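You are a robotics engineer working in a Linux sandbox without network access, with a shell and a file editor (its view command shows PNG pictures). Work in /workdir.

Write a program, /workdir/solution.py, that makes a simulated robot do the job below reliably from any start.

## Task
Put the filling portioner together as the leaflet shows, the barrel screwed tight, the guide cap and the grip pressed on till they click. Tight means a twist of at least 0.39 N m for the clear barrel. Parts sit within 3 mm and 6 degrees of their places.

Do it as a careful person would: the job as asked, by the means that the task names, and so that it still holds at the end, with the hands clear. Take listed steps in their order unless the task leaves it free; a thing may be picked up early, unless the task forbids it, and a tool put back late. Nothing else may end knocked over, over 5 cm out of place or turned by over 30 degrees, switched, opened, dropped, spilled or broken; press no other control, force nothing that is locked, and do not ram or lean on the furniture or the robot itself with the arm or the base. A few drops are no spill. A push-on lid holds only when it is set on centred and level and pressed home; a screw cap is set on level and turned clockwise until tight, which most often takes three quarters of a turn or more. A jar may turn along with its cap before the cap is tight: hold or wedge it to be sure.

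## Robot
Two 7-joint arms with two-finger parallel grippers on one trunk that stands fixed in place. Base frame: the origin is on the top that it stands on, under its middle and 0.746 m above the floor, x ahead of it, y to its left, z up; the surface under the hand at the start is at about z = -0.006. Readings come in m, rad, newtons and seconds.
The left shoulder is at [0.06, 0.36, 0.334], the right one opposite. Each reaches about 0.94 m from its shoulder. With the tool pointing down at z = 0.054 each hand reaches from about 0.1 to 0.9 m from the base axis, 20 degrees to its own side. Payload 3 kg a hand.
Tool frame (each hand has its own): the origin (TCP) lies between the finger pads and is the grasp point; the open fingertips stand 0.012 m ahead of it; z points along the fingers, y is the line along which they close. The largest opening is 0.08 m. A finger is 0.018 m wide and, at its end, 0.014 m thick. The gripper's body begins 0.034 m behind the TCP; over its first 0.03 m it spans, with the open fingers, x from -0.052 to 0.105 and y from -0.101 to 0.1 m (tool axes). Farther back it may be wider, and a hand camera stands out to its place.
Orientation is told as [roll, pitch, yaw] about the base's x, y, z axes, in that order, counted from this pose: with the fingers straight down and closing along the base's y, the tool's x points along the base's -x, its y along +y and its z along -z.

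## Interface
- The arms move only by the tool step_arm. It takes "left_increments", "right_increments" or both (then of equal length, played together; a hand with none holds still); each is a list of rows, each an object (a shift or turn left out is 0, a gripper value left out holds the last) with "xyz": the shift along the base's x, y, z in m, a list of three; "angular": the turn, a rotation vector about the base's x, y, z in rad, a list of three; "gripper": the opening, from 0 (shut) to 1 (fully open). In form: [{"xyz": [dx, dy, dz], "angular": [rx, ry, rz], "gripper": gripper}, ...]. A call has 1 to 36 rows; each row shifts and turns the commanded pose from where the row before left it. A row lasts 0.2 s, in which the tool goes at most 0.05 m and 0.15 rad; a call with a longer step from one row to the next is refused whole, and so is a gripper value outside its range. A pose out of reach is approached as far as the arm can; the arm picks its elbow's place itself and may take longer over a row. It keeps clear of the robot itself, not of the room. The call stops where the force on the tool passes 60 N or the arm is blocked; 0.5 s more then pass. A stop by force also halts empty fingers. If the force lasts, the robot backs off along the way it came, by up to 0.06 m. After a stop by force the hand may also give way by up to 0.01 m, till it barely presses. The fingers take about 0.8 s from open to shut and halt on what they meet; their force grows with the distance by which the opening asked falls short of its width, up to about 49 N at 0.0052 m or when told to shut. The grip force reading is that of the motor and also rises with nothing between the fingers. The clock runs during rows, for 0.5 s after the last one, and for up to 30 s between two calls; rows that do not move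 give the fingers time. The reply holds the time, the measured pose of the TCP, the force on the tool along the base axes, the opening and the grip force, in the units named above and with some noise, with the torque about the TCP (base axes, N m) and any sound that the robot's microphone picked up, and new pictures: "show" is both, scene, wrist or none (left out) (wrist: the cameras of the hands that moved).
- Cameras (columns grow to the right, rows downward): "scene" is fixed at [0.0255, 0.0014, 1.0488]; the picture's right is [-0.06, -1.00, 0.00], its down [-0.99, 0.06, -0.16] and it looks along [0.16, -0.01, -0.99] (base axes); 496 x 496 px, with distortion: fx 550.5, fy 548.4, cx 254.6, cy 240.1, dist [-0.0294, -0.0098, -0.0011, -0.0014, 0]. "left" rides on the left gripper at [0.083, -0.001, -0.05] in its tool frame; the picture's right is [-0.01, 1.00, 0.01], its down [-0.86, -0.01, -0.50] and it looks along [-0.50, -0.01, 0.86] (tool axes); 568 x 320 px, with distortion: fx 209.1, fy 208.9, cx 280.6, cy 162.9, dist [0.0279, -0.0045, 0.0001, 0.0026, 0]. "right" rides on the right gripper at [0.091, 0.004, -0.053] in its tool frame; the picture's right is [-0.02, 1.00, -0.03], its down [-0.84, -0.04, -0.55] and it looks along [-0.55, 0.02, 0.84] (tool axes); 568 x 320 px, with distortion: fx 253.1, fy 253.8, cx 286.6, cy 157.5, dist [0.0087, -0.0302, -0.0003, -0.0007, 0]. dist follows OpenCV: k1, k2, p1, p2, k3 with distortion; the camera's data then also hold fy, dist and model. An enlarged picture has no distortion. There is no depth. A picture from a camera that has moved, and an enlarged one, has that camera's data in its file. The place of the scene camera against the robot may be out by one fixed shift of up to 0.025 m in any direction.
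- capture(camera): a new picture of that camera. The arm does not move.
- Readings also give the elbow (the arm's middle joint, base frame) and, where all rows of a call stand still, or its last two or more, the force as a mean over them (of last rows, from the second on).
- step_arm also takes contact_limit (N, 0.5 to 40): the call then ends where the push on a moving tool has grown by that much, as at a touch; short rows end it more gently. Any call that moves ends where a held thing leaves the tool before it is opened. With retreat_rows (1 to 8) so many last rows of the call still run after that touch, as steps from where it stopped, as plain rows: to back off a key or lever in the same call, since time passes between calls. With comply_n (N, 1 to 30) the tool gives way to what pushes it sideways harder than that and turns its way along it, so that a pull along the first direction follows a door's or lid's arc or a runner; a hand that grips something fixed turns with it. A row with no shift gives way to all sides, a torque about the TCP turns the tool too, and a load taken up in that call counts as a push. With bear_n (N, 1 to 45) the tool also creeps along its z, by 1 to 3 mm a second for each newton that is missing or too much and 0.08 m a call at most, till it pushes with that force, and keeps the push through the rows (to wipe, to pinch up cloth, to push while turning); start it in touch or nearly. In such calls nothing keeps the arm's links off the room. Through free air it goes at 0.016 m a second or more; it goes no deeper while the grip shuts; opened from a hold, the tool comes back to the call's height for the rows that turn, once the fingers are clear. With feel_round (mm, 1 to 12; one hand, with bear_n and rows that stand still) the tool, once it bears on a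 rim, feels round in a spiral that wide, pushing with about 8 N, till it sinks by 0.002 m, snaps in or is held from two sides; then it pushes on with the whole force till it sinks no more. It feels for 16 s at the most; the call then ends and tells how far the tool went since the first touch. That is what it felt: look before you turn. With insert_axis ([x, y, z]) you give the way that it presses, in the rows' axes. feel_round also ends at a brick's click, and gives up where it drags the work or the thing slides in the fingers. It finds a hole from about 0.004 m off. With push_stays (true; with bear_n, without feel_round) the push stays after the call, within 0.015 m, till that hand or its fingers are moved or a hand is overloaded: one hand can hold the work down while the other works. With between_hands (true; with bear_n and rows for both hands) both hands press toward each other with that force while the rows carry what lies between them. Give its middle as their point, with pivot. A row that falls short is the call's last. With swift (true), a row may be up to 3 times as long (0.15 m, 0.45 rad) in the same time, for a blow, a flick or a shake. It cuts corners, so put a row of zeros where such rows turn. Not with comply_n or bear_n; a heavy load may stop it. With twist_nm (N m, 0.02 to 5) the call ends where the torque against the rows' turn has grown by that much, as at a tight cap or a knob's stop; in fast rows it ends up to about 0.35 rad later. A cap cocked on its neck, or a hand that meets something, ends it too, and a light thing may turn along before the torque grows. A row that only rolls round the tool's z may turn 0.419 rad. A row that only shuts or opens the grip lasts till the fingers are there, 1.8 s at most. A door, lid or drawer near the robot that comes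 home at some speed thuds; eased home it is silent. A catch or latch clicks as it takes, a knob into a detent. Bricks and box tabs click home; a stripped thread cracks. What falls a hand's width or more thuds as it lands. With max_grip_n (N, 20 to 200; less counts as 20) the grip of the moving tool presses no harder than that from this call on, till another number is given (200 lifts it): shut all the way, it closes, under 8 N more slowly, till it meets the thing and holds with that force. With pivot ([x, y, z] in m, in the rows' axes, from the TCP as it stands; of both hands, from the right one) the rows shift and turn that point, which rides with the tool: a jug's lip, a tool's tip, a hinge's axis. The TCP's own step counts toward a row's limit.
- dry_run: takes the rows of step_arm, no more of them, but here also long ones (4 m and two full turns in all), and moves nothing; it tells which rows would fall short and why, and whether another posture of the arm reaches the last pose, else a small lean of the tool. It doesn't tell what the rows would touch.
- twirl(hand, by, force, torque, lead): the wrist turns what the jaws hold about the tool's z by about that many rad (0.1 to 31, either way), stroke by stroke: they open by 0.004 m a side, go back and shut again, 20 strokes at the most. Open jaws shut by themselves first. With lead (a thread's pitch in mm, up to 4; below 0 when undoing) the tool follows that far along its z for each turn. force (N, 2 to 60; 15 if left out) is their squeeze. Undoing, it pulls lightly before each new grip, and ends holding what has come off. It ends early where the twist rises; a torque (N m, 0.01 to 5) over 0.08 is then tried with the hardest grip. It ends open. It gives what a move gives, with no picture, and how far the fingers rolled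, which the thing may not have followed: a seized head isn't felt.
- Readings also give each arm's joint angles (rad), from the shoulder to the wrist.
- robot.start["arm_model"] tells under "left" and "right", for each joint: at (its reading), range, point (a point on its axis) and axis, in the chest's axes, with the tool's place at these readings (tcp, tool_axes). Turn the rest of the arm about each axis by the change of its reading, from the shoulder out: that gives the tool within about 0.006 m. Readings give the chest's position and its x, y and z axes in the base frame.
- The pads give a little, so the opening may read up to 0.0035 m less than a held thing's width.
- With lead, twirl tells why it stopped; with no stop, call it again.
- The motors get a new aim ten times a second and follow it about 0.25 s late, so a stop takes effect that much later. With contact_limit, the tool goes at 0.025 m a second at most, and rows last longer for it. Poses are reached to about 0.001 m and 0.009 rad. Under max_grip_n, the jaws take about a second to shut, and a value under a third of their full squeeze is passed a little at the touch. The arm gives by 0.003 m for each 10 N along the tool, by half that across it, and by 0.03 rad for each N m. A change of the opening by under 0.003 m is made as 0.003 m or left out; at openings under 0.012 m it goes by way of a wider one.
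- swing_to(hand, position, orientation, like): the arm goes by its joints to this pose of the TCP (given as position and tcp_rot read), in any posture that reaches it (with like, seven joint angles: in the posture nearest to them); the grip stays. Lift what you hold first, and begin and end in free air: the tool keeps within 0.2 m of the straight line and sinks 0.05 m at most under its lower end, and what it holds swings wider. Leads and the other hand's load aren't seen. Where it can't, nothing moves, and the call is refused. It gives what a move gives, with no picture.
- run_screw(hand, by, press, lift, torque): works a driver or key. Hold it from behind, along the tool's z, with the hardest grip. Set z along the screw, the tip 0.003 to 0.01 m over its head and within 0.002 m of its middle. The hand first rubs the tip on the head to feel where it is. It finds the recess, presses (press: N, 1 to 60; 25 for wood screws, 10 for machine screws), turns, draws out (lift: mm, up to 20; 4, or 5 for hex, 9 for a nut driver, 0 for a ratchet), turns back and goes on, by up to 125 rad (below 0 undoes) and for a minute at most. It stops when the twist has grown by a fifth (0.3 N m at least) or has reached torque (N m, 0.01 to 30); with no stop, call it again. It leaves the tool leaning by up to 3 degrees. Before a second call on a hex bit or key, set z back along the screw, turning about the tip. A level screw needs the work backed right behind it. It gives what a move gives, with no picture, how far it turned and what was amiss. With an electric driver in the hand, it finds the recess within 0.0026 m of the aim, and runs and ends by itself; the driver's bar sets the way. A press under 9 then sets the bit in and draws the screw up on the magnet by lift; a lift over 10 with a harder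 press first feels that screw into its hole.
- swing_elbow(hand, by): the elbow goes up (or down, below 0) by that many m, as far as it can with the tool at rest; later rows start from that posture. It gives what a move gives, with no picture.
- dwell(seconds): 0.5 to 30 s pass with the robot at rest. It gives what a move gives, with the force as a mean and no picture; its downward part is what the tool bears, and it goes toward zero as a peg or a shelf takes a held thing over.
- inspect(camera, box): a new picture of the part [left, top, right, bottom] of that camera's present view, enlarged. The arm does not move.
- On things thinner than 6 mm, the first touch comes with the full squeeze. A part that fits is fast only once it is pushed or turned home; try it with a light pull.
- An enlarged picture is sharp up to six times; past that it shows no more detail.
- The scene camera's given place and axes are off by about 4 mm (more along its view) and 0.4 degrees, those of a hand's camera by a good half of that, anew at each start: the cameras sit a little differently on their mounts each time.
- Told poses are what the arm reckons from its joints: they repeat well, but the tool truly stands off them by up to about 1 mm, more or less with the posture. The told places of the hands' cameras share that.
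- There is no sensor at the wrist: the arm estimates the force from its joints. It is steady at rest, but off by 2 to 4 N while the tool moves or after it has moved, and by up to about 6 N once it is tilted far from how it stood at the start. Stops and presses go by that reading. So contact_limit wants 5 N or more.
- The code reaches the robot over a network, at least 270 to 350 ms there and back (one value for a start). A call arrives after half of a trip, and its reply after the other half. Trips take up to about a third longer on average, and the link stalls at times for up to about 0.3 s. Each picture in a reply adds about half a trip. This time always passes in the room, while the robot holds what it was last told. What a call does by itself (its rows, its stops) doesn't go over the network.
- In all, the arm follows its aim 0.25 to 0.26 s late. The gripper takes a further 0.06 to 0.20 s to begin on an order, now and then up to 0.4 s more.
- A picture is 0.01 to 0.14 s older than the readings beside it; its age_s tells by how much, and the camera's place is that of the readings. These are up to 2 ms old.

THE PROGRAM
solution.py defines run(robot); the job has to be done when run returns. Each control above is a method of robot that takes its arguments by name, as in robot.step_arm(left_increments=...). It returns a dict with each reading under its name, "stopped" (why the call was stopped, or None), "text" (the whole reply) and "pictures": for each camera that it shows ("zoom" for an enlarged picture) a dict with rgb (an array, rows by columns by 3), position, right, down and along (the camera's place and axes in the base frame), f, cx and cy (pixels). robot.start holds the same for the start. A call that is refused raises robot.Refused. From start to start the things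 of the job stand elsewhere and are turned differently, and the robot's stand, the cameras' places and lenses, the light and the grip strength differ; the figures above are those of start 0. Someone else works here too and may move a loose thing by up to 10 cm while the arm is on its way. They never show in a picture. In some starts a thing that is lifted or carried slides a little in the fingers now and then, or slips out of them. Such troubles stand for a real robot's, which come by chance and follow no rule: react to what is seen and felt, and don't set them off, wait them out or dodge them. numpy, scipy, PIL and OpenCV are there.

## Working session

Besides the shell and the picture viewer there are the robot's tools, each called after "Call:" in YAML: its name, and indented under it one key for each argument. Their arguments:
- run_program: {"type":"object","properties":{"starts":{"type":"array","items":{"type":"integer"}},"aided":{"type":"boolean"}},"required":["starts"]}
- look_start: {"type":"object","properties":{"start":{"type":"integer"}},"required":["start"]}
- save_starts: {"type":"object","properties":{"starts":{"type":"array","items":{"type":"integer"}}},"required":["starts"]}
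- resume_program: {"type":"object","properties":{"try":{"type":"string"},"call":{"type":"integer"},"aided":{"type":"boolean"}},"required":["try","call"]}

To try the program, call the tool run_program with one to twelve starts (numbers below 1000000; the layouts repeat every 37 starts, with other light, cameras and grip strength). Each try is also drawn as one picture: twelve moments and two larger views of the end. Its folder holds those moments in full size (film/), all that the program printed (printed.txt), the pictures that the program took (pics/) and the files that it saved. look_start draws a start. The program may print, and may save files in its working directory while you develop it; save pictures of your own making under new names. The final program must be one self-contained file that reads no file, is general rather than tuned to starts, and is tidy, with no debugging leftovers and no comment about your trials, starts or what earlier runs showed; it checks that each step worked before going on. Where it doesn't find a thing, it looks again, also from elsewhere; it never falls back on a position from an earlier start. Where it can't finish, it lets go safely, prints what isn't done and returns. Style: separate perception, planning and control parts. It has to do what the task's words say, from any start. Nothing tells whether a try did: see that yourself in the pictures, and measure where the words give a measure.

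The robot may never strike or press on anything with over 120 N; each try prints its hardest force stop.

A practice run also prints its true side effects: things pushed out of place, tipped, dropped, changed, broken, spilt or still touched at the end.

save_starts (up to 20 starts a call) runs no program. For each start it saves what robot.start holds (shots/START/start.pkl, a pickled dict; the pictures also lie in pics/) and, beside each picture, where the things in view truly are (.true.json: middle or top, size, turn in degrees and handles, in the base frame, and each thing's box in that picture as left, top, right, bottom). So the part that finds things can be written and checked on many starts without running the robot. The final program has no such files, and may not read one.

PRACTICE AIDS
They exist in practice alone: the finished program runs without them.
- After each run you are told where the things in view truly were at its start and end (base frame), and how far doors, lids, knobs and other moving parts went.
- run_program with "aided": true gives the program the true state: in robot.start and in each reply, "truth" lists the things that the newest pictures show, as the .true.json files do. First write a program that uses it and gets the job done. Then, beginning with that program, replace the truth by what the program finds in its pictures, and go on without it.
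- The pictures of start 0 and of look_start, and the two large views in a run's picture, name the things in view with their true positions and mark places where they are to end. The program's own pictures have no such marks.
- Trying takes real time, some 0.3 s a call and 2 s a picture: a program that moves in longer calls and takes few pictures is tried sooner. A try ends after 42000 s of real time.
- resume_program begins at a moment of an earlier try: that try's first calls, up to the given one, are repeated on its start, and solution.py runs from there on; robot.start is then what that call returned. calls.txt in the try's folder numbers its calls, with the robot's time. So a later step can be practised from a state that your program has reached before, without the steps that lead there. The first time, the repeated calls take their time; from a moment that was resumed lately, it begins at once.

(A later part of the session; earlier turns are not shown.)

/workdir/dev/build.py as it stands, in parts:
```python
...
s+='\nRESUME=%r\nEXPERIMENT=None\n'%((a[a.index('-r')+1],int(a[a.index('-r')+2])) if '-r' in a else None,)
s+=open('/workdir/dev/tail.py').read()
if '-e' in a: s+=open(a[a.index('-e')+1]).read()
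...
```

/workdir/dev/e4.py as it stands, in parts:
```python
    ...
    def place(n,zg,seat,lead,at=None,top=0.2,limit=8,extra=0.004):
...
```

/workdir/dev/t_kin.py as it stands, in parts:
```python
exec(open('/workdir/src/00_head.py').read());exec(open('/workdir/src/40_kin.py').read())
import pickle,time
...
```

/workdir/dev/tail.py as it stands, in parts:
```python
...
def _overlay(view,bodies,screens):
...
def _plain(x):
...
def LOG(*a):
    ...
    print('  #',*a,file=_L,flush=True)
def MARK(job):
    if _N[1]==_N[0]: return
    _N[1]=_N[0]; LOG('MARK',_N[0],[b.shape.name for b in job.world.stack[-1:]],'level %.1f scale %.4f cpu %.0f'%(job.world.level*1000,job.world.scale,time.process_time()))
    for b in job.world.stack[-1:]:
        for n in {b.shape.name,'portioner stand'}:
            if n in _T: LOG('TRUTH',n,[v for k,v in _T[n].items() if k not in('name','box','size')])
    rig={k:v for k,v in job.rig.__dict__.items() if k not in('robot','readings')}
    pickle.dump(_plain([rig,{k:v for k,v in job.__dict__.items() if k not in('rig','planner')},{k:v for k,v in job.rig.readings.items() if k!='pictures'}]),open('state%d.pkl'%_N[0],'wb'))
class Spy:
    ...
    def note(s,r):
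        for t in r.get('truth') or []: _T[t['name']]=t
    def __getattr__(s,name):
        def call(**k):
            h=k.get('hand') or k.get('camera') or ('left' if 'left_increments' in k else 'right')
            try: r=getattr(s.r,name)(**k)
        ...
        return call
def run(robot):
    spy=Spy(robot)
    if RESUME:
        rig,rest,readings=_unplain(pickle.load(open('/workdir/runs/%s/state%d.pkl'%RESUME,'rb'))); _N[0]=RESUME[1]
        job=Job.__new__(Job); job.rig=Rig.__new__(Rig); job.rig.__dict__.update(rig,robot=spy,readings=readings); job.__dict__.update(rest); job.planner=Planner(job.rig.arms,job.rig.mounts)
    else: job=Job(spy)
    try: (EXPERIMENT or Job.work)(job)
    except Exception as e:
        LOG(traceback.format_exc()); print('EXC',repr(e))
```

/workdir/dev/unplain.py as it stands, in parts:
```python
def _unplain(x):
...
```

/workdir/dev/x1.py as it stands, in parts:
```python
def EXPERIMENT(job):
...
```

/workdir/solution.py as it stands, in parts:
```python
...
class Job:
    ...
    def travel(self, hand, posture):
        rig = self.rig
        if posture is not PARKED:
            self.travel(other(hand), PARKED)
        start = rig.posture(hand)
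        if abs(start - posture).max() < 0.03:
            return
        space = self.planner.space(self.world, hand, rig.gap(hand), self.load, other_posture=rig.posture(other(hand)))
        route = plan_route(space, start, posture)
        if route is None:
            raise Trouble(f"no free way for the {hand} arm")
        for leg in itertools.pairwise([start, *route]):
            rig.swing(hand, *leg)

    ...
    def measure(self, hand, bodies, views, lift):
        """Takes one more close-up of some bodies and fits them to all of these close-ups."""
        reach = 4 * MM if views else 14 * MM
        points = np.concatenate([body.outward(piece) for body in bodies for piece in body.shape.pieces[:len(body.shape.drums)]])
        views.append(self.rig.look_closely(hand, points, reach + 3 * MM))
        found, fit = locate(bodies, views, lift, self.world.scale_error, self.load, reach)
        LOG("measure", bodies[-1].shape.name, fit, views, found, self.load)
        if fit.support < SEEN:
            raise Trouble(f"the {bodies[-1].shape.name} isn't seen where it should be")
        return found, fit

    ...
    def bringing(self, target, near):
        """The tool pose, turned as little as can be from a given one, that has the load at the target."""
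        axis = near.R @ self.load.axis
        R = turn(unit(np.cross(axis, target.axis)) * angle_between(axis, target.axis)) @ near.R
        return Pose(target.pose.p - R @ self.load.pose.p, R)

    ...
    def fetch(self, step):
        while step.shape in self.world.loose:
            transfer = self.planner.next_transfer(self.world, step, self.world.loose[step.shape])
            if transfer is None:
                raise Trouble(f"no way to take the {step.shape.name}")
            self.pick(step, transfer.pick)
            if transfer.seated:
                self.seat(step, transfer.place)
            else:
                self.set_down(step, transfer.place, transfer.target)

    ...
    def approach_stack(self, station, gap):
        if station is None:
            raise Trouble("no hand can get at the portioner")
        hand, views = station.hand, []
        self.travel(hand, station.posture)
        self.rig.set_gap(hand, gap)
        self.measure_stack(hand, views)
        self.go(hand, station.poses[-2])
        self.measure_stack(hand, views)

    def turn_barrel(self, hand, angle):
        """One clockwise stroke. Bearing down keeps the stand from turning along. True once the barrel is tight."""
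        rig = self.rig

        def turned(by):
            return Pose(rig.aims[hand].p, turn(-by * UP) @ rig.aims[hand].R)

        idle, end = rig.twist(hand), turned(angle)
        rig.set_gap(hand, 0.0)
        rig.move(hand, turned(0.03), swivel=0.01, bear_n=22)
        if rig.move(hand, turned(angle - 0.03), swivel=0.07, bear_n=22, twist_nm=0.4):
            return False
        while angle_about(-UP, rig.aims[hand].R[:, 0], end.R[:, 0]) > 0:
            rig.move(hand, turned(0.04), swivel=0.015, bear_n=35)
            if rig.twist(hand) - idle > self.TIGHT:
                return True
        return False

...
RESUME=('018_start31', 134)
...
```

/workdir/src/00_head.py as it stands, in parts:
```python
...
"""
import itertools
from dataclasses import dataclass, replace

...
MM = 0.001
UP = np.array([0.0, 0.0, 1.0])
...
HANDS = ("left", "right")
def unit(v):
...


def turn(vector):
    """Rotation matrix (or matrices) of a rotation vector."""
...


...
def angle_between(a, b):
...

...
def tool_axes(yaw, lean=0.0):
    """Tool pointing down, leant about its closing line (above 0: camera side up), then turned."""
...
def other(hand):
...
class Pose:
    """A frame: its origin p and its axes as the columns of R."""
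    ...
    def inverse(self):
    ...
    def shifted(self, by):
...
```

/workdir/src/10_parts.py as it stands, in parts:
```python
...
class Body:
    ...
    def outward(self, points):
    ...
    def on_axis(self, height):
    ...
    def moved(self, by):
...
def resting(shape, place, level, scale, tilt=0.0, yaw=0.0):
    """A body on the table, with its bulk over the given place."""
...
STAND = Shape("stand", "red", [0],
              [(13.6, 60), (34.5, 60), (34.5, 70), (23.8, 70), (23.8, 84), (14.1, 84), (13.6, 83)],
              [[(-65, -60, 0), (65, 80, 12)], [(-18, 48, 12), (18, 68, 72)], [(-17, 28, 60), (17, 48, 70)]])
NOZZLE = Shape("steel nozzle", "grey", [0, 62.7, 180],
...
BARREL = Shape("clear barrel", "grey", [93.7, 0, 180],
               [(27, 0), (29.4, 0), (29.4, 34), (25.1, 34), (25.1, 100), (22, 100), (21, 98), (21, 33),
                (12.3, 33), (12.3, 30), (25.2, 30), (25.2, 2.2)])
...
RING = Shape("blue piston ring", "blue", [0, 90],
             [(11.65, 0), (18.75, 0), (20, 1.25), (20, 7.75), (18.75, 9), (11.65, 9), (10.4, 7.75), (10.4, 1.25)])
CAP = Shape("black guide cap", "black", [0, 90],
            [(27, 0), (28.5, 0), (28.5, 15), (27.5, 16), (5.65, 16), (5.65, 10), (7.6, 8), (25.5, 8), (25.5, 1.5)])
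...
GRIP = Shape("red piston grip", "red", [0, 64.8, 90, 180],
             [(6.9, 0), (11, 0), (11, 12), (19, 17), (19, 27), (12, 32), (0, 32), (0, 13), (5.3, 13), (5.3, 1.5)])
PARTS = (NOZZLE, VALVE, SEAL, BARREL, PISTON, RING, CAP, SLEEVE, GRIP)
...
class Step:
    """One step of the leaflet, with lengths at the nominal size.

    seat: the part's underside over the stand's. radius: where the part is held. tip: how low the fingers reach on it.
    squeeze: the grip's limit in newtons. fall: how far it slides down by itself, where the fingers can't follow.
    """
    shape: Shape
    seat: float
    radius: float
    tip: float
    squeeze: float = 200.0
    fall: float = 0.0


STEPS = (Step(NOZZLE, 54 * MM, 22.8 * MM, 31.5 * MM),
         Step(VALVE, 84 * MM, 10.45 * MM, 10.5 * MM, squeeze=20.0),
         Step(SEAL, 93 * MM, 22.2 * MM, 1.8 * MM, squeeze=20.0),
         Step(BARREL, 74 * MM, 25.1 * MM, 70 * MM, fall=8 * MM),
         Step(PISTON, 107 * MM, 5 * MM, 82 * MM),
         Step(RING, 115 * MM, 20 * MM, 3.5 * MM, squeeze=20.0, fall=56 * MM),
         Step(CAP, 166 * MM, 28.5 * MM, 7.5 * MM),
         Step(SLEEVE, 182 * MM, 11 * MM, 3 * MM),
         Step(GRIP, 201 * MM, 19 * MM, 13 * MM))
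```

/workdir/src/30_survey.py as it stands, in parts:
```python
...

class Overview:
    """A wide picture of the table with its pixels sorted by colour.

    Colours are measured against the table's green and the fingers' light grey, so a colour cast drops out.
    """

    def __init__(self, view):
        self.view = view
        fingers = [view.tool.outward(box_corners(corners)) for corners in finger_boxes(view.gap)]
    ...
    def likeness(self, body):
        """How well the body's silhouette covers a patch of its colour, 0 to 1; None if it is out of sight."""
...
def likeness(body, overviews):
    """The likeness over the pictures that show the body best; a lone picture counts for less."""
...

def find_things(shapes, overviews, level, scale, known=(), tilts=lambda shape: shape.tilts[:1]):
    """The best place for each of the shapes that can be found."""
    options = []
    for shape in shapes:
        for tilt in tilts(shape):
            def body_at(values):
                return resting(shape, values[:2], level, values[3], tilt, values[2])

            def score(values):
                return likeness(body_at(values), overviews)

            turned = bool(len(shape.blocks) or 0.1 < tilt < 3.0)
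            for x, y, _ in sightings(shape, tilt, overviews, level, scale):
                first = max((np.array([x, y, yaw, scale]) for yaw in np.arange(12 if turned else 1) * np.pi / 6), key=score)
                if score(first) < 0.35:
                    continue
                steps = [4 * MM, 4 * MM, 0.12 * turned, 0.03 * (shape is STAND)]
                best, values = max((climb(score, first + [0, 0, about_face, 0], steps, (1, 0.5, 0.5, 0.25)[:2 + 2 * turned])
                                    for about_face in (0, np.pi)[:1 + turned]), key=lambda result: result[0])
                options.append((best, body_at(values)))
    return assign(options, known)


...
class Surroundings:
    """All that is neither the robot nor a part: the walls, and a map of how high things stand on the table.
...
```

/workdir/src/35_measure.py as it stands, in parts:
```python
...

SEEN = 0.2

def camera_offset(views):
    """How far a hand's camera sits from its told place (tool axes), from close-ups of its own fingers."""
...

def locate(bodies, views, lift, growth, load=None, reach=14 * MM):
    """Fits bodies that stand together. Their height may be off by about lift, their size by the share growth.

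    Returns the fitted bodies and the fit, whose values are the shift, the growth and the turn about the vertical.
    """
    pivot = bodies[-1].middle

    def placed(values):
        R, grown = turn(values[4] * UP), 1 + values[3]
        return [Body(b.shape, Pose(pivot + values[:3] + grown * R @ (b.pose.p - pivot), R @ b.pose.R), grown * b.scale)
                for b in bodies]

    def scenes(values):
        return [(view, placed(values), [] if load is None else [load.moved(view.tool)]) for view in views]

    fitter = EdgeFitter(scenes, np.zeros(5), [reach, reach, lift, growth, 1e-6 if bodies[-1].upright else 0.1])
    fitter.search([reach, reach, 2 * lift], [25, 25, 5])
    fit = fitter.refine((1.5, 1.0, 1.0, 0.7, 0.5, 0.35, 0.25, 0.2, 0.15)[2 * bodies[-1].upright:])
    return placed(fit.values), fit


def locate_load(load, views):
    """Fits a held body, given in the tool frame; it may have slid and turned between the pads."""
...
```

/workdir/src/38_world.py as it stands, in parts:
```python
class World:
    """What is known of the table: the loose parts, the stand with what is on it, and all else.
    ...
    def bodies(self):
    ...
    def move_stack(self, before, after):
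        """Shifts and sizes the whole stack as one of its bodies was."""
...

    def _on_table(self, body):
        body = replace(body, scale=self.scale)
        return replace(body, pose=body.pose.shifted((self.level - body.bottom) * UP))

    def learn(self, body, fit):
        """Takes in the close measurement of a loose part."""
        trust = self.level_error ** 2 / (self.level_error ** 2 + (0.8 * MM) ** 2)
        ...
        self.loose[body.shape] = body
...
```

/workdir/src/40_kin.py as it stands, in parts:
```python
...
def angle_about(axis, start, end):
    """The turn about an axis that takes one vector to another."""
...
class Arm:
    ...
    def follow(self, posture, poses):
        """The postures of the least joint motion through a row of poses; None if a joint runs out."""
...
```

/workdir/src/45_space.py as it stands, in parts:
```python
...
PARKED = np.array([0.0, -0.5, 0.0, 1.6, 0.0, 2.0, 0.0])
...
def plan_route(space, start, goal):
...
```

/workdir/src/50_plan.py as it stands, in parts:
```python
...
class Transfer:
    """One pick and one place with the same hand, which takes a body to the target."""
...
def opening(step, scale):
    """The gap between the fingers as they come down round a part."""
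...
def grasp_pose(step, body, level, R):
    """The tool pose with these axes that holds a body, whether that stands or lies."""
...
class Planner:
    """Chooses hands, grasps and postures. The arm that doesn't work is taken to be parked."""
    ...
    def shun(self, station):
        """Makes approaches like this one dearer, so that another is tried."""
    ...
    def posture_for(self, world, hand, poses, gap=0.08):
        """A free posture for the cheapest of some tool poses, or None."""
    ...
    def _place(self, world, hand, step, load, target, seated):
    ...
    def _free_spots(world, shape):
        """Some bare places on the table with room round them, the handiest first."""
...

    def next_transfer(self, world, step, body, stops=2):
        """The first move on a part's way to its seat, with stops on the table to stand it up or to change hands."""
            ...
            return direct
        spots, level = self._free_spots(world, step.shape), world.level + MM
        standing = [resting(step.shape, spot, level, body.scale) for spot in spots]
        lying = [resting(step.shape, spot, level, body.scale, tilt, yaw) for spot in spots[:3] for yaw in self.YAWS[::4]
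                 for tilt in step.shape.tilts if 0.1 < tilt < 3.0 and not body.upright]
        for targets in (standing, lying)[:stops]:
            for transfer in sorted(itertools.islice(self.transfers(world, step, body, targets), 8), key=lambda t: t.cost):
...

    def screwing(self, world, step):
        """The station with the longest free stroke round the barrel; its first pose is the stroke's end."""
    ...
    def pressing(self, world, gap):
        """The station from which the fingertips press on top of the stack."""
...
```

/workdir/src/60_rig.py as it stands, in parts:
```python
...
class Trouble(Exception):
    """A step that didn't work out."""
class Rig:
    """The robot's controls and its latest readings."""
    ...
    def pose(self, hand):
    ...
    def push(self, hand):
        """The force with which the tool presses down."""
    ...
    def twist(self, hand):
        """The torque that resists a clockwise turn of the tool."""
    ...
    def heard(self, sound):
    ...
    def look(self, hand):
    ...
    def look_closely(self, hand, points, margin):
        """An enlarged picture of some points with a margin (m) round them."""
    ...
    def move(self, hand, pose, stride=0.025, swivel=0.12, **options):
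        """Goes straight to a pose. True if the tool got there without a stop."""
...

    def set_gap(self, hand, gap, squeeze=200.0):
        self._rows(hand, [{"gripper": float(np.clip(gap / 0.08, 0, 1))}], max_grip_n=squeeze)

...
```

View /workdir/tmp/a.png

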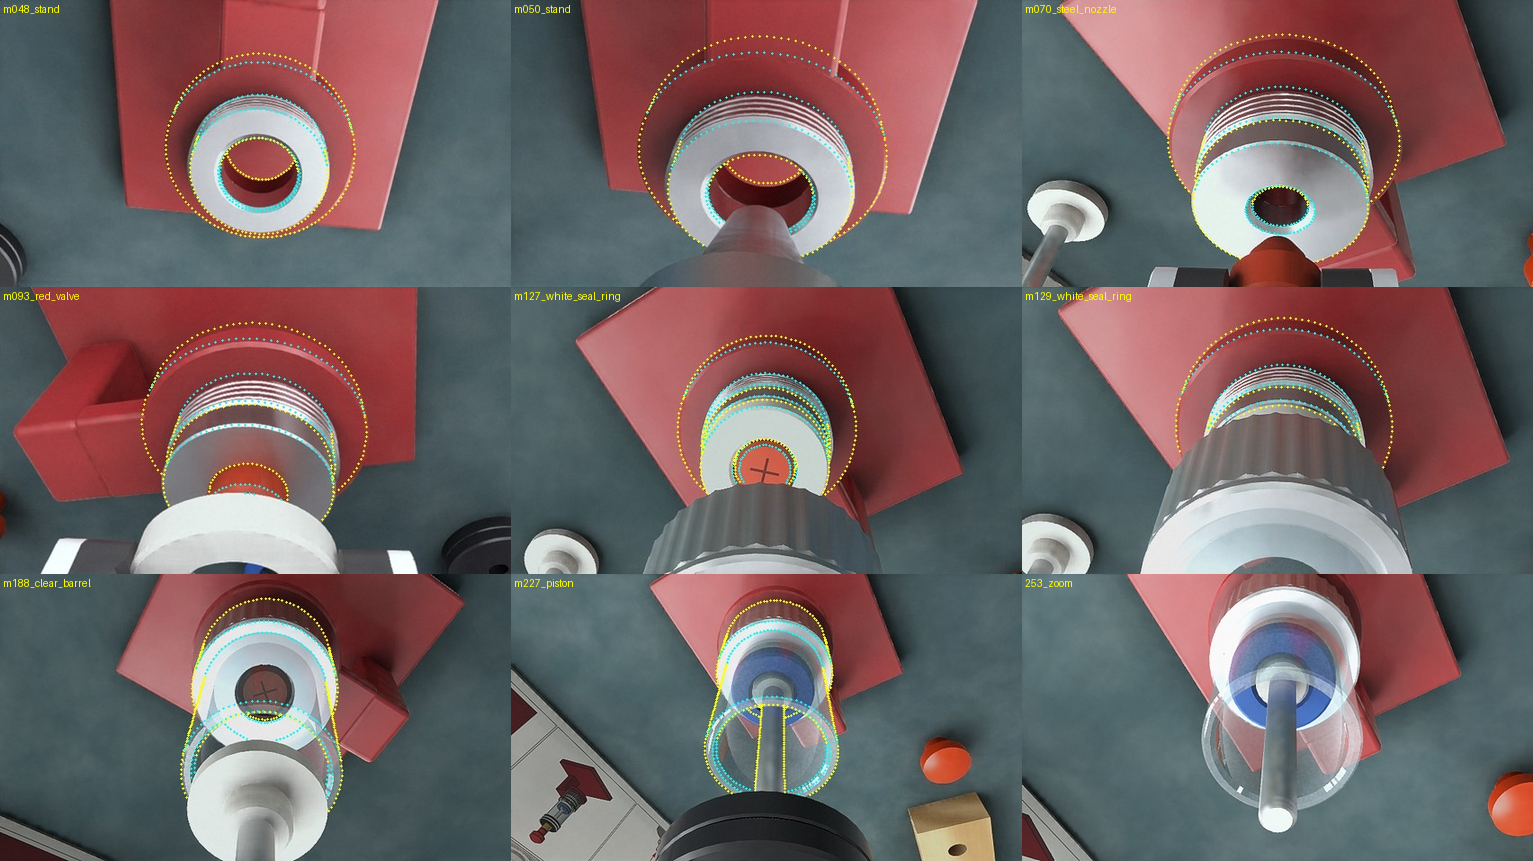

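```bash
cd /workdir && mkdir -p old && cp -r src old/src_022 && cp dev/tail.py old/ && python3 - <<'E'
s=open('src/10_parts.py').read()
s=s.replace('''              [(13.6, 60), (34.5, 60), (34.5, 70), (23.8, 70), (23.8, 84), (14.1, 84), (13.6, 83)],
              [[(-65, -60, 0), (65, 80, 12)], [(-18, 48, 12), (18, 68, 72)], [(-17, 28, 60), (17, 48, 70)]])''',
'''              [(13.6, 70), (23.8, 70), (23.8, 84), (15, 84), (13.6, 82.5)],
              [[(-65, -60, 0), (65, 80, 12)], [(-18, 30, 12), (18, 68, 72)], [(-32, -32, 60), (32, 32, 70)]])''')
s=s.replace('''    squeeze: the grip's limit in newtons. fall: how far it slides down by itself, where the fingers can't follow.''',
'''    squeeze: the grip's limit in newtons. fall: how far over its seat it is let go; it slides, screws or clicks home.''')
s=s.replace('''Step(CAP, 166 * MM, 28.5 * MM, 7.5 * MM),''','''Step(CAP, 166 * MM, 28.5 * MM, 7.5 * MM, fall=1.5 * MM),''')
s=s.replace('''Step(GRIP, 201 * MM, 19 * MM, 13 * MM))''','''Step(GRIP, 202 * MM, 19 * MM, 13 * MM, fall=1.5 * MM))''')
open('src/10_parts.py','w').write(s)

s=open('src/35_measure.py').read()
s=s.replace('SEEN = 0.2','SEEN = 0.5')
s=s.replace('''def locate(bodies, views, lift, growth, load=None, reach=14 * MM):''','''def locate(bodies, views, reach, lift, growth, load=None, screens=()):''')
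s=s.replace('''[] if load is None else [load.moved(view.tool)]) for view''','''screens if load is None else [*screens, load.moved(view.tool)]) for view''')
open('src/35_measure.py','w').write(s)

s=open('src/60_rig.py').read()
s=s.replace('''    def set_gap(self''','''    def wait(self):
        self.readings = self.robot.dwell(seconds=1.0)

    def set_gap(self''')
open('src/60_rig.py','w').write(s)
E
cat > src/70_job.py <<'E'


# ======================================================================================
# The job
# ======================================================================================

class Job:
    # Where the left camera looks down from (the right one mirrors it), the tool's yaw, the lean from straight down.
    LOOKOUTS = np.array([(0.27, 0.38, 0.5, 0.0, -0.1), (0.13, 0.15, 0.47, -1.2, -0.1), (0.3, 0.12, 0.47, -0.3, -0.1),
                         (0.55, 0.08, 0.48, -3.14, 0.0), (0.55, 0.33, 0.48, -3.0, 0.0)])
    FURTHER_LOOKOUTS = np.array([(0.1, 0.58, 0.4, 1.4, 0.0), (0.4, 0.55, 0.42, -1.6, 0.1), (0.4, 0.22, 0.36, -1.6, 0.0),
                                 (0.02, 0.16, 0.36, -1.6, 0.0)])
    ATTEMPTS = 6
    TIGHT = 0.8
    HARDEST_PRESS = 52.0

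    def __init__(self, robot):
        self.rig = Rig(robot)
        self.planner = Planner(self.rig.arms, self.rig.mounts)
        self.world = World()
        self.hand = HANDS[0]
        self.station = None
        self.load = None

    # ---- getting about

    def swing(self, hand, posture, load=None):
        rig = self.rig
        start = rig.posture(hand)
        if abs(start - posture).max() < 0.03:
            return
        space = self.planner.space(self.world, hand, rig.gap(hand), load, other_posture=rig.posture(other(hand)))
        route = plan_route(space, start, posture)
        if route is None:
            raise Trouble(f"no free way for the {hand} arm")
        for leg in itertools.pairwise([start, *route]):
            rig.swing(hand, *leg)

    def travel(self, hand, posture):
        if hand != self.hand:
            self.swing(self.hand, PARKED)
            self.hand = hand
        self.swing(hand, posture, self.load)

    def arrive(self, station):
        self.planner.shun(station)
        self.travel(station.hand, station.posture)
        self.station = station

    def go(self, pose, **options):
        for _ in range(2):
            if self.rig.move(self.hand, pose, **options):
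                return
            if self.rig.readings["stopped"]:
                break
        raise Trouble(f"the {self.hand} hand was held up")

    def withdraw(self):
        """Takes the hand back out along its approach."""
        touch, *_, near, hover = self.station.poses
        pose, way, self.station = self.rig.pose(self.hand), unit(near.p - touch.p), None
        self.go(pose.shifted(way * (way @ (hover.p - pose.p))))

    def lower(self, pose):
        """Goes down till the tool meets something, and tells how far over the pose that was.

        A stop on a chamfer moves the tool to the middle, so it goes on for as long as it gains.
        """
        rig, hand = self.rig, self.hand
        aim, over = pose.shifted(-5 * MM * UP), np.inf
        while over > 2.5 * MM:
            rig.move(hand, aim, stride=2.5 * MM, contact_limit=8)
            before, over = over, rig.pose(hand).p[2] - pose.p[2]
            aim = Pose(np.r_[rig.pose(hand).p[:2], aim.p[2]], pose.R)
            if over > before - 0.3 * MM:
                break
        return over

    # ---- looking

    def get_ready(self):
        rig = self.rig
        for hand in HANDS:
            rig.move(hand, rig.pose(hand).shifted([-0.05, 0, 0.43 - rig.pose(hand).p[2]]), stride=0.04)
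        for hand in HANDS:
            self.swing(hand, PARKED)

    def calibrate(self):
        rig, hand = self.rig, self.hand
        views = [rig.look_closely(hand, rig.pose(hand).outward([[0, side * 0.047, -0.004]]), 0.026) for side in (1, -1)]
        fit = camera_offset(views)
        if fit.support > SEEN:
            rig.camera_offsets[hand] += fit.values

    def look_round(self, lookouts):
        rig = self.rig
        for hand in (self.hand, other(self.hand)):
            mount, side = rig.mounts[hand], np.sign(rig.arms[hand].shoulder[1])
            for *place, yaw, lean in lookouts * [1, side, 1, side, 1]:
                R = tool_axes(yaw, np.arctan2(-mount.R[0, 2], mount.R[2, 2]) + lean)
                posture = self.planner.posture_for(self.world, hand, [Pose(place - R @ mount.p, R)])
                if posture is None:
                    continue
                self.travel(hand, posture)
                if rig.gap(hand) < 0.079:
                    rig.set_gap(hand, 0.08)
                if not rig.camera_offsets[hand].any():
                    self.calibrate()
                yield Overview(rig.look(hand))

    def survey(self):
        overviews = []
        for lookouts in (self.LOOKOUTS, self.FURTHER_LOOKOUTS):
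            overviews += self.look_round(lookouts)
            if self.world.take_in(overviews):
                return

    def measure(self, bodies, views, lift, screens=()):
        """Takes one more close-up of some bodies and fits them to all of these close-ups."""
        reach = 4 * MM if views else 14 * MM
        views.append(self.rig.look_closely(self.hand, np.concatenate([body.points for body in bodies]), reach + 3 * MM))
        found, fit = locate(bodies, views, reach, lift, self.world.scale_error, self.load, screens)
        if fit.support < SEEN:
            raise Trouble(f"the {bodies[-1].shape.name} isn't seen where it should be")
        return found

    def measure_stack(self, views):
        world = self.world
        shown = [body for body in world.stack if body.top > world.top - 0.055]
        found = self.measure(shown, views, world.level_error + world.scale_error * (world.top - world.level))
        world.move_stack(shown[-1], found[-1])

    def check_load(self):
        view = self.rig.look_closely(self.hand, self.rig.pose(self.hand).outward(self.load.points), 10 * MM)
        load, fit = locate_load(self.load, [view])
        if fit.support < SEEN:
            raise Trouble(f"the {load.shape.name} isn't seen in the fingers")
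        self.load = load

    # ---- picking and placing

    def holds(self, step):
        return abs(self.rig.gap(self.hand) - 2 * step.radius * self.world.scale + 1.5 * MM) < 4 * MM

    def pick(self, step, station):
        rig, world, views = self.rig, self.world, []
        touch, near, *_ = station.poses
        self.arrive(station)
        rig.set_gap(self.hand, opening(step, world.scale))
        body, = self.measure([world.loose[step.shape]], views, world.level_error)
        self.go(grasp_pose(step, body, world.level, touch.R).shifted(near.p - touch.p))
        body, = self.measure([body], views, world.level_error)
        world.learn(body)
        self.go(grasp_pose(step, body, world.level, touch.R), stride=5 * MM, contact_limit=10)
        rig.set_gap(self.hand, 0.0, step.squeeze)
        if not self.holds(step):
            raise Trouble(f"the fingers missed the {step.shape.name}")
        load = body.moved(rig.pose(self.hand).inverse())
        self.load = replace(load, pose=load.pose.shifted([0, -load.on_axis(step.tip)[1], 0]))
        del world.loose[step.shape]
        self.withdraw()

    def bringing(self, target, near):
        """The tool pose, turned as little as can be from a given one, that has the load at the target."""
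        axis = near.R @ self.load.axis
        R = turn(unit(np.cross(axis, target.axis)) * angle_between(axis, target.axis)) @ near.R
        return Pose(target.pose.p - R @ self.load.pose.p, R)

    def let_go(self, step):
        self.rig.set_gap(self.hand, opening(step, self.world.scale))
        self.load = None
        self.withdraw()

    def set_down(self, step, station, target):
        self.arrive(station)
        self.check_load()
        down = self.bringing(target, station.poses[0])
        self.go(down.shifted(10 * MM * UP))
        if self.lower(down) > 6 * MM:
            raise Trouble(f"the {step.shape.name} didn't reach the table")
        self.world.loose[step.shape] = target
        self.let_go(step)

    def seat(self, step, station):
        world, views = self.world, []
        touch, _, near, _ = station.poses
        self.arrive(station)
        self.check_load()
        self.measure_stack(views)
        self.go(self.bringing(world.seat(step, step.fall), touch).shifted(near.p - touch.p))
        self.measure_stack(views)
        down = self.bringing(world.seat(step, step.fall), touch)
        self.go(down.shifted(near.p - touch.p - 7 * MM * UP), stride=4 * MM)
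        if self.lower(down) > 4 * MM or not self.holds(step):
            raise Trouble(f"the {step.shape.name} didn't go down to its place")
        world.stack.append(world.seat(step, step.fall * (step.shape is not RING)))
        self.let_go(step)
        self.check_seat()

    def check_seat(self):
        world = self.world
        *under, body = world.stack
        view = self.rig.look_closely(self.hand, body.points, 12 * MM)
        locate([body], [view], 6 * MM, 3 * MM, 1e-6, screens=[b for b in under[-2:] if b.shape is not BARREL])

    def fetch(self, step):
        world = self.world
        while not world.stack or world.stack[-1].shape is not step.shape:
            if not world.stack or step.shape not in world.loose:
                raise Trouble(f"the {step.shape.name if world.stack else STAND.name} isn't found")
            transfer = self.planner.next_transfer(world, step, world.loose[step.shape])
            if transfer is None:
                raise Trouble(f"no way to take the {step.shape.name}")
            self.pick(step, transfer.pick)
            if transfer.seated:
                self.seat(step, transfer.place)
            else:
                self.set_down(step, transfer.place, transfer.target)
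            del self.planner.failures[-2:]

    # ---- fastening

    def approach_stack(self, station, gap):
        if station is None:
            raise Trouble("no hand can get at the portioner")
        views = []
        self.arrive(station)
        self.rig.set_gap(self.hand, gap)
        self.measure_stack(views)
        self.go(station.poses[-2])
        self.measure_stack(views)

    def turn_barrel(self, angle):
        """One clockwise stroke. Bearing down keeps the stand from turning along. True once the barrel is tight."""
        rig, hand = self.rig, self.hand

        def turned(by):
            return Pose(rig.aims[hand].p, turn(-by * UP) @ rig.aims[hand].R)

        idle, end = rig.twist(hand), turned(angle)
        rig.set_gap(hand, 0.0)
        rig.move(hand, turned(0.03), swivel=0.01, bear_n=22)
        if rig.move(hand, turned(angle - 0.03), swivel=0.07, bear_n=22, twist_nm=0.4):
            return False
        while angle_about(-UP, rig.aims[hand].R[:, 0], end.R[:, 0]) > 0:
            rig.move(hand, turned(0.04), swivel=0.015, bear_n=35)
            if rig.twist(hand) - idle > self.TIGHT:
                return True
        return False

    def screw_on(self, step):
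        rig, world = self.rig, self.world
        station, stroke = self.planner.screwing(world, step)
        self.approach_stack(station, opening(step, world.scale))
        hand = self.hand
        grasp = grasp_pose(step, world.stack[-1], world.level, station.poses[-1].R)
        self.go(grasp, stride=5 * MM, contact_limit=10)
        for _ in range(int(20 / stroke) + 1):
            tight = self.turn_barrel(stroke)
            end = rig.pose(hand)
            rig.move(hand, end, stride=3 * MM)
            rig.set_gap(hand, opening(step, world.scale))
            rig.aims[hand] = rig.pose(hand)
            if tight:
                break
            grasp = grasp.shifted((end.p - grasp.p) * [0.5, 0.5, 1.0])
            rig.move(hand, grasp, swivel=0.14)
        else:
            raise Trouble("the barrel doesn't get tight")
        self.withdraw()
        world.stack[-1] = world.seat(step)
        self.check_seat()
        self.planner.failures.pop()

    def press_home(self, step):
        """Presses with the fingertips, which pass the piston's rod on both sides, till the part clicks."""
        rig, world = self.rig, self.world
        gap = 0.018 if world.top > world.stack[-1].top else 0.0
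        station = self.planner.pressing(world, gap)
        planned = world.stack[-1].middle
        self.approach_stack(station, gap)
        hand, touch = self.hand, station.poses[0].shifted(world.stack[-1].middle - planned)
        self.go(touch.shifted(0.035 * UP))
        self.lower(touch)
        for _ in range(20):
            if rig.heard("snap") or rig.push(hand) > self.HARDEST_PRESS:
                break
            rig.move(hand, rig.aims[hand].shifted(-2.5 * MM * UP), stride=1.3 * MM)
        if not rig.heard("snap"):
            raise Trouble(f"the {step.shape.name} doesn't click")
        world.stack[-1] = world.seat(step)
        self.withdraw()
        self.check_seat()
        self.planner.failures.pop()

    # ---- the whole

    def recover(self, step):
        """Gets the hand out and empty after a trouble."""
        self.rig.wait()
        if self.load and not self.holds(step):
            self.load = None
        if self.station:
            self.withdraw() if self.load else self.let_go(step)
        if self.load:
            transfer = self.planner.putting_aside(self.world, self.hand, step, self.load)
            if transfer is None:
                raise Trouble(f"no place to put the {step.shape.name} down")
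            self.set_down(step, transfer.place, transfer.target)

    def persist(self, action, step):
        for attempt in range(self.ATTEMPTS):
            try:
                if attempt:
                    self.recover(step)
                if attempt or not self.world.stack:
                    self.survey()
                return action(step)
            except Trouble:
                if attempt == self.ATTEMPTS - 1:
                    raise

    def tasks(self):
        for step in STEPS:
            yield self.fetch, step, "put in its place"
            if step.shape is BARREL:
                yield self.screw_on, step, "screwed tight"
            if step.shape in (CAP, GRIP):
                yield self.press_home, step, "pressed on"


def run(robot):
    job = Job(robot)
    tasks = list(job.tasks())
    try:
        job.get_ready()
        while tasks:
            job.persist(*tasks[0][:2])
            tasks.pop(0)
    except Trouble as trouble:
        with contextlib.suppress(Trouble):
            job.recover(tasks[0][1])
        print(f"Stopped: {trouble}. Not done:", "; ".join(f"{step.shape.name} {what}" for _, step, what in tasks))
E
python3 - <<'E'
s=open('/workdir/src/00_head.py').read()
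s=s.replace('import itertools\n','import contextlib\nimport itertools\n')
open('/workdir/src/00_head.py','w').write(s)
s=open('/workdir/src/38_world.py').read()
s=s.replace('def learn(self, body, fit):','def learn(self, body):')
s=s.replace('''    def _on_table(self''','''    def take_in(self, overviews):
        """Finds the things anew in some wide pictures, keeping those that haven't moved. True if none is missing."""
        stand = find_things([STAND], overviews, self.level, self.scale).get(STAND)
        if stand and not self.stack:
            self.scale = stand.scale / 1.025
            self.stack = [replace(stand, scale=self.scale)]
        elif stand and np.linalg.norm(stand.pose.p - self.stack[0].pose.p) > 8 * MM:
            self.stack = [body.moved(stand.pose @ self.stack[0].pose.inverse()) for body in self.stack]
        wanted, loose = PARTS[len(self.stack[1:]):], self.loose
        for tilts in (np.s_[:1], np.s_[:]):
            loose = {shape: body for shape, body in loose.items() if likeness(body, overviews) > CLEAR}
            missing = [shape for shape in wanted if shape not in loose]
            loose |= find_things(missing, overviews, self.level, self.scale, [*self.stack, *loose.values()], tilts)
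        self.loose = loose
        self.surroundings = Surroundings(overviews, self.level, self.bodies)
        return stand is not None and len(loose) == len(wanted)

    def _on_table(self''')
open('/workdir/src/38_world.py','w').write(s)
s=open('/workdir/src/30_survey.py').read()
s=s.replace('tilts=lambda shape: shape.tilts[:1]):','tilts=np.s_[:1]):').replace('for tilt in tilts(shape):','for tilt in shape.tilts[tilts]:')
s=s.replace('''class Overview:''','''CLEAR = 0.6


class Overview:''')
open('/workdir/src/30_survey.py','w').write(s)
s=open('/workdir/src/50_plan.py').read()
s=s.replace('''    def next_transfer(self''','''    def _stops(self, world, shape, scale):
        """Where a part can be put down: standing, and lying on its side."""
        spots, level = self._free_spots(world, shape), world.level + MM
        return ([resting(shape, spot, level, scale) for spot in spots],
                [resting(shape, spot, level, scale, tilt, yaw) for spot in spots[:3] for yaw in self.YAWS[::4]
                 for tilt in shape.tilts if 0.1 < tilt < 3.0])

    def putting_aside(self, world, hand, step, load):
        for target in itertools.chain(*self._stops(world, step.shape, load.scale)):
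            if place := self._place(world, hand, step, load, target, False):
                return Transfer(None, place, target, False, place.cost)
        return None

    def next_transfer(self''')
s=s.replace('''        spots, level = self._free_spots(world, step.shape), world.level + MM
        standing = [resting(step.shape, spot, level, body.scale) for spot in spots]
        lying = [resting(step.shape, spot, level, body.scale, tilt, yaw) for spot in spots[:3] for yaw in self.YAWS[::4]
                 for tilt in step.shape.tilts if 0.1 < tilt < 3.0 and not body.upright]
        for targets in (standing, lying)[:stops]:''','''        for targets in self._stops(world, step.shape, body.scale)[:1 if body.upright else stops]:''')
open('/workdir/src/50_plan.py','w').write(s)

s=open('/workdir/dev/tail.py').read()
i=s.index('def LOG'); j=s.index('def MARK')
s=s[:i]+'''def LOG(*a): print('  #',*a,file=_L,flush=True)
def _logfit(n,fit,views,found,screens):
    v=views[-1]; name='m%03d_%s'%(_N[0],n.replace(' ','_'))
    Image.fromarray(_overlay(v,found,screens)).save(name+'.jpg',quality=90)
    pickle.dump(_plain([v,found,list(screens),dict(_T)]),open(name+'.pkl','wb'))
    b=found[-1]; t=_T.get(b.shape.name)
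    LOG('measure',n,fit.values*1000,'sup %.2f scale %.4f'%(fit.support,b.scale),'bottom %.1f'%(b.bottom*1000),'ERR',(b.middle-t['centre'])*1000 if t else '',t.get('tilt') if t else '')
def _after(owner,name,note):
    f=owner[name] if isinstance(owner,dict) else getattr(owner,name)
    def g(*a,**k):
        r=f(*a,**k); note(r,*a,**k); return r
    g.__name__=name
    owner.__setitem__(name,g) if isinstance(owner,dict) else setattr(owner,name,g)
import sys
def _who():
    n=[f.name for f in traceback.extract_stack()]
    return 'seat' if 'check_seat' in n else 'stack' if 'measure_stack' in n else 'guess' if 'identify' in n else 'loose'
_after(globals(),'locate',lambda r,bodies,views,reach,lift,growth,load=None,screens=():_who()=='guess' or _logfit(_who()+' '+bodies[-1].shape.name,r[1],views,r[0],[*screens]+([load.moved(views[-1].tool)] if load else [])))
_after(globals(),'locate_load',lambda r,load,views:_logfit('held '+load.shape.name,r[1],views,[r[0].moved(views[-1].tool)],[]))
_after(globals(),'camera_offset',lambda r,views:LOG('calib',r.values*1000,'sup %.2f'%r.support))
_after(Job,'lower',lambda r,*a:LOG('LOWER %.1f'%(r*1000)))
def _survey(r,w,O):
    LOG('SURVEY',r,len(O),*['%s %.2f t%.0f e%.0f;'%(b.shape.name.split()[-1],likeness(b,O),np.degrees(angle_between(b.axis,UP)),1000*np.linalg.norm(b.middle-_T[b.shape.name]['centre']) if b.shape.name in _T else -1) for b in w.bodies])
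_after(World,'take_in',_survey)
def _init(s,*a):
    Exception.__init__(s,*a); LOG('TROUBLE',_N[0],*a,[f.name for f in traceback.extract_stack()][-5:-1]); print('T',_N[0],*a)
Trouble.__init__=_init
'''+s[j:]
s=s.replace("        for t in r.get('truth') or []: _T[t['name']]=t","""        for t in r.get('truth') or []:
            o=_T.get(t['name'])
            if o and abs(o['centre'][2]-t['centre'][2])<.03 and np.linalg.norm(np.subtract(o['centre'],t['centre'])[:2])>.004 and t['centre'][2]<.07: LOG('MOVED',t['name'],o['centre'],t['centre'],t.get('tilt'))
            _T[t['name']]=t""")
i=s.index('def run(robot)')
s=s[:i]+'''_run=run; _persist=Job.persist
def _p(job,action,step):
    job.task=[(a.__name__,s) for a,s,_ in job.tasks()].index((action.__name__,step)); MARK(job); return _persist(job,action,step)
Job.persist=_p
def WORK(job):
    for a,s,_ in list(job.tasks())[job.task:]: job.persist(a,s)
def run(robot):
    spy=Spy(robot)
    try:
        if RESUME:
            rig,rest,readings=_unplain(pickle.load(open('/workdir/runs/%s/state%d.pkl'%RESUME,'rb'))); _N[0]=RESUME[1]
            job=Job.__new__(Job); job.rig=Rig.__new__(Rig); job.rig.__dict__.update(rig,robot=spy,readings=readings); job.__dict__.update(rest); job.planner=Planner(job.rig.arms,job.rig.mounts)
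            (EXPERIMENT or WORK)(job)
        elif EXPERIMENT: EXPERIMENT(Job(spy))
        else: _run(spy)
        LOG('END cpu %.0f'%time.process_time())
    except Exception as e:
        LOG(traceback.format_exc()); print('EXC',repr(e))
_after(Job,'survey',lambda r,job:MARK(job))
'''
open('/workdir/dev/tail.py','w').write(s)
E
cat dev/unplain.py; sed -i 's/    ATTEMPTS = 6/    ATTEMPTS = 3/' src/70_job.py; python3 dev/build.py; df -h /workdir | tail -1; du -sh runs
```

```text
def _unplain(x):
    if isinstance(x,tuple) and x and isinstance(x[0],str) and x[0][0]=='$':
        if x[0]=='$shape': return [s for s in (STAND,*PARTS) if s.name==x[1]][0]
        if x[0]=='$dict': return {_unplain(k):_unplain(v) for k,v in x[1]}
        if x[0]=='$seq': return {'list':list,'set':set}[x[1]](_unplain(v) for v in x[2])
        o=object.__new__(globals()[x[1]]); o.__dict__.update(_unplain(x[2]))
        if x[1]=='Surroundings': o.field=o._distance_field()
        return o
    return x
/dev/vda        252G  2.7G   79G   4% /
767M	runs
```

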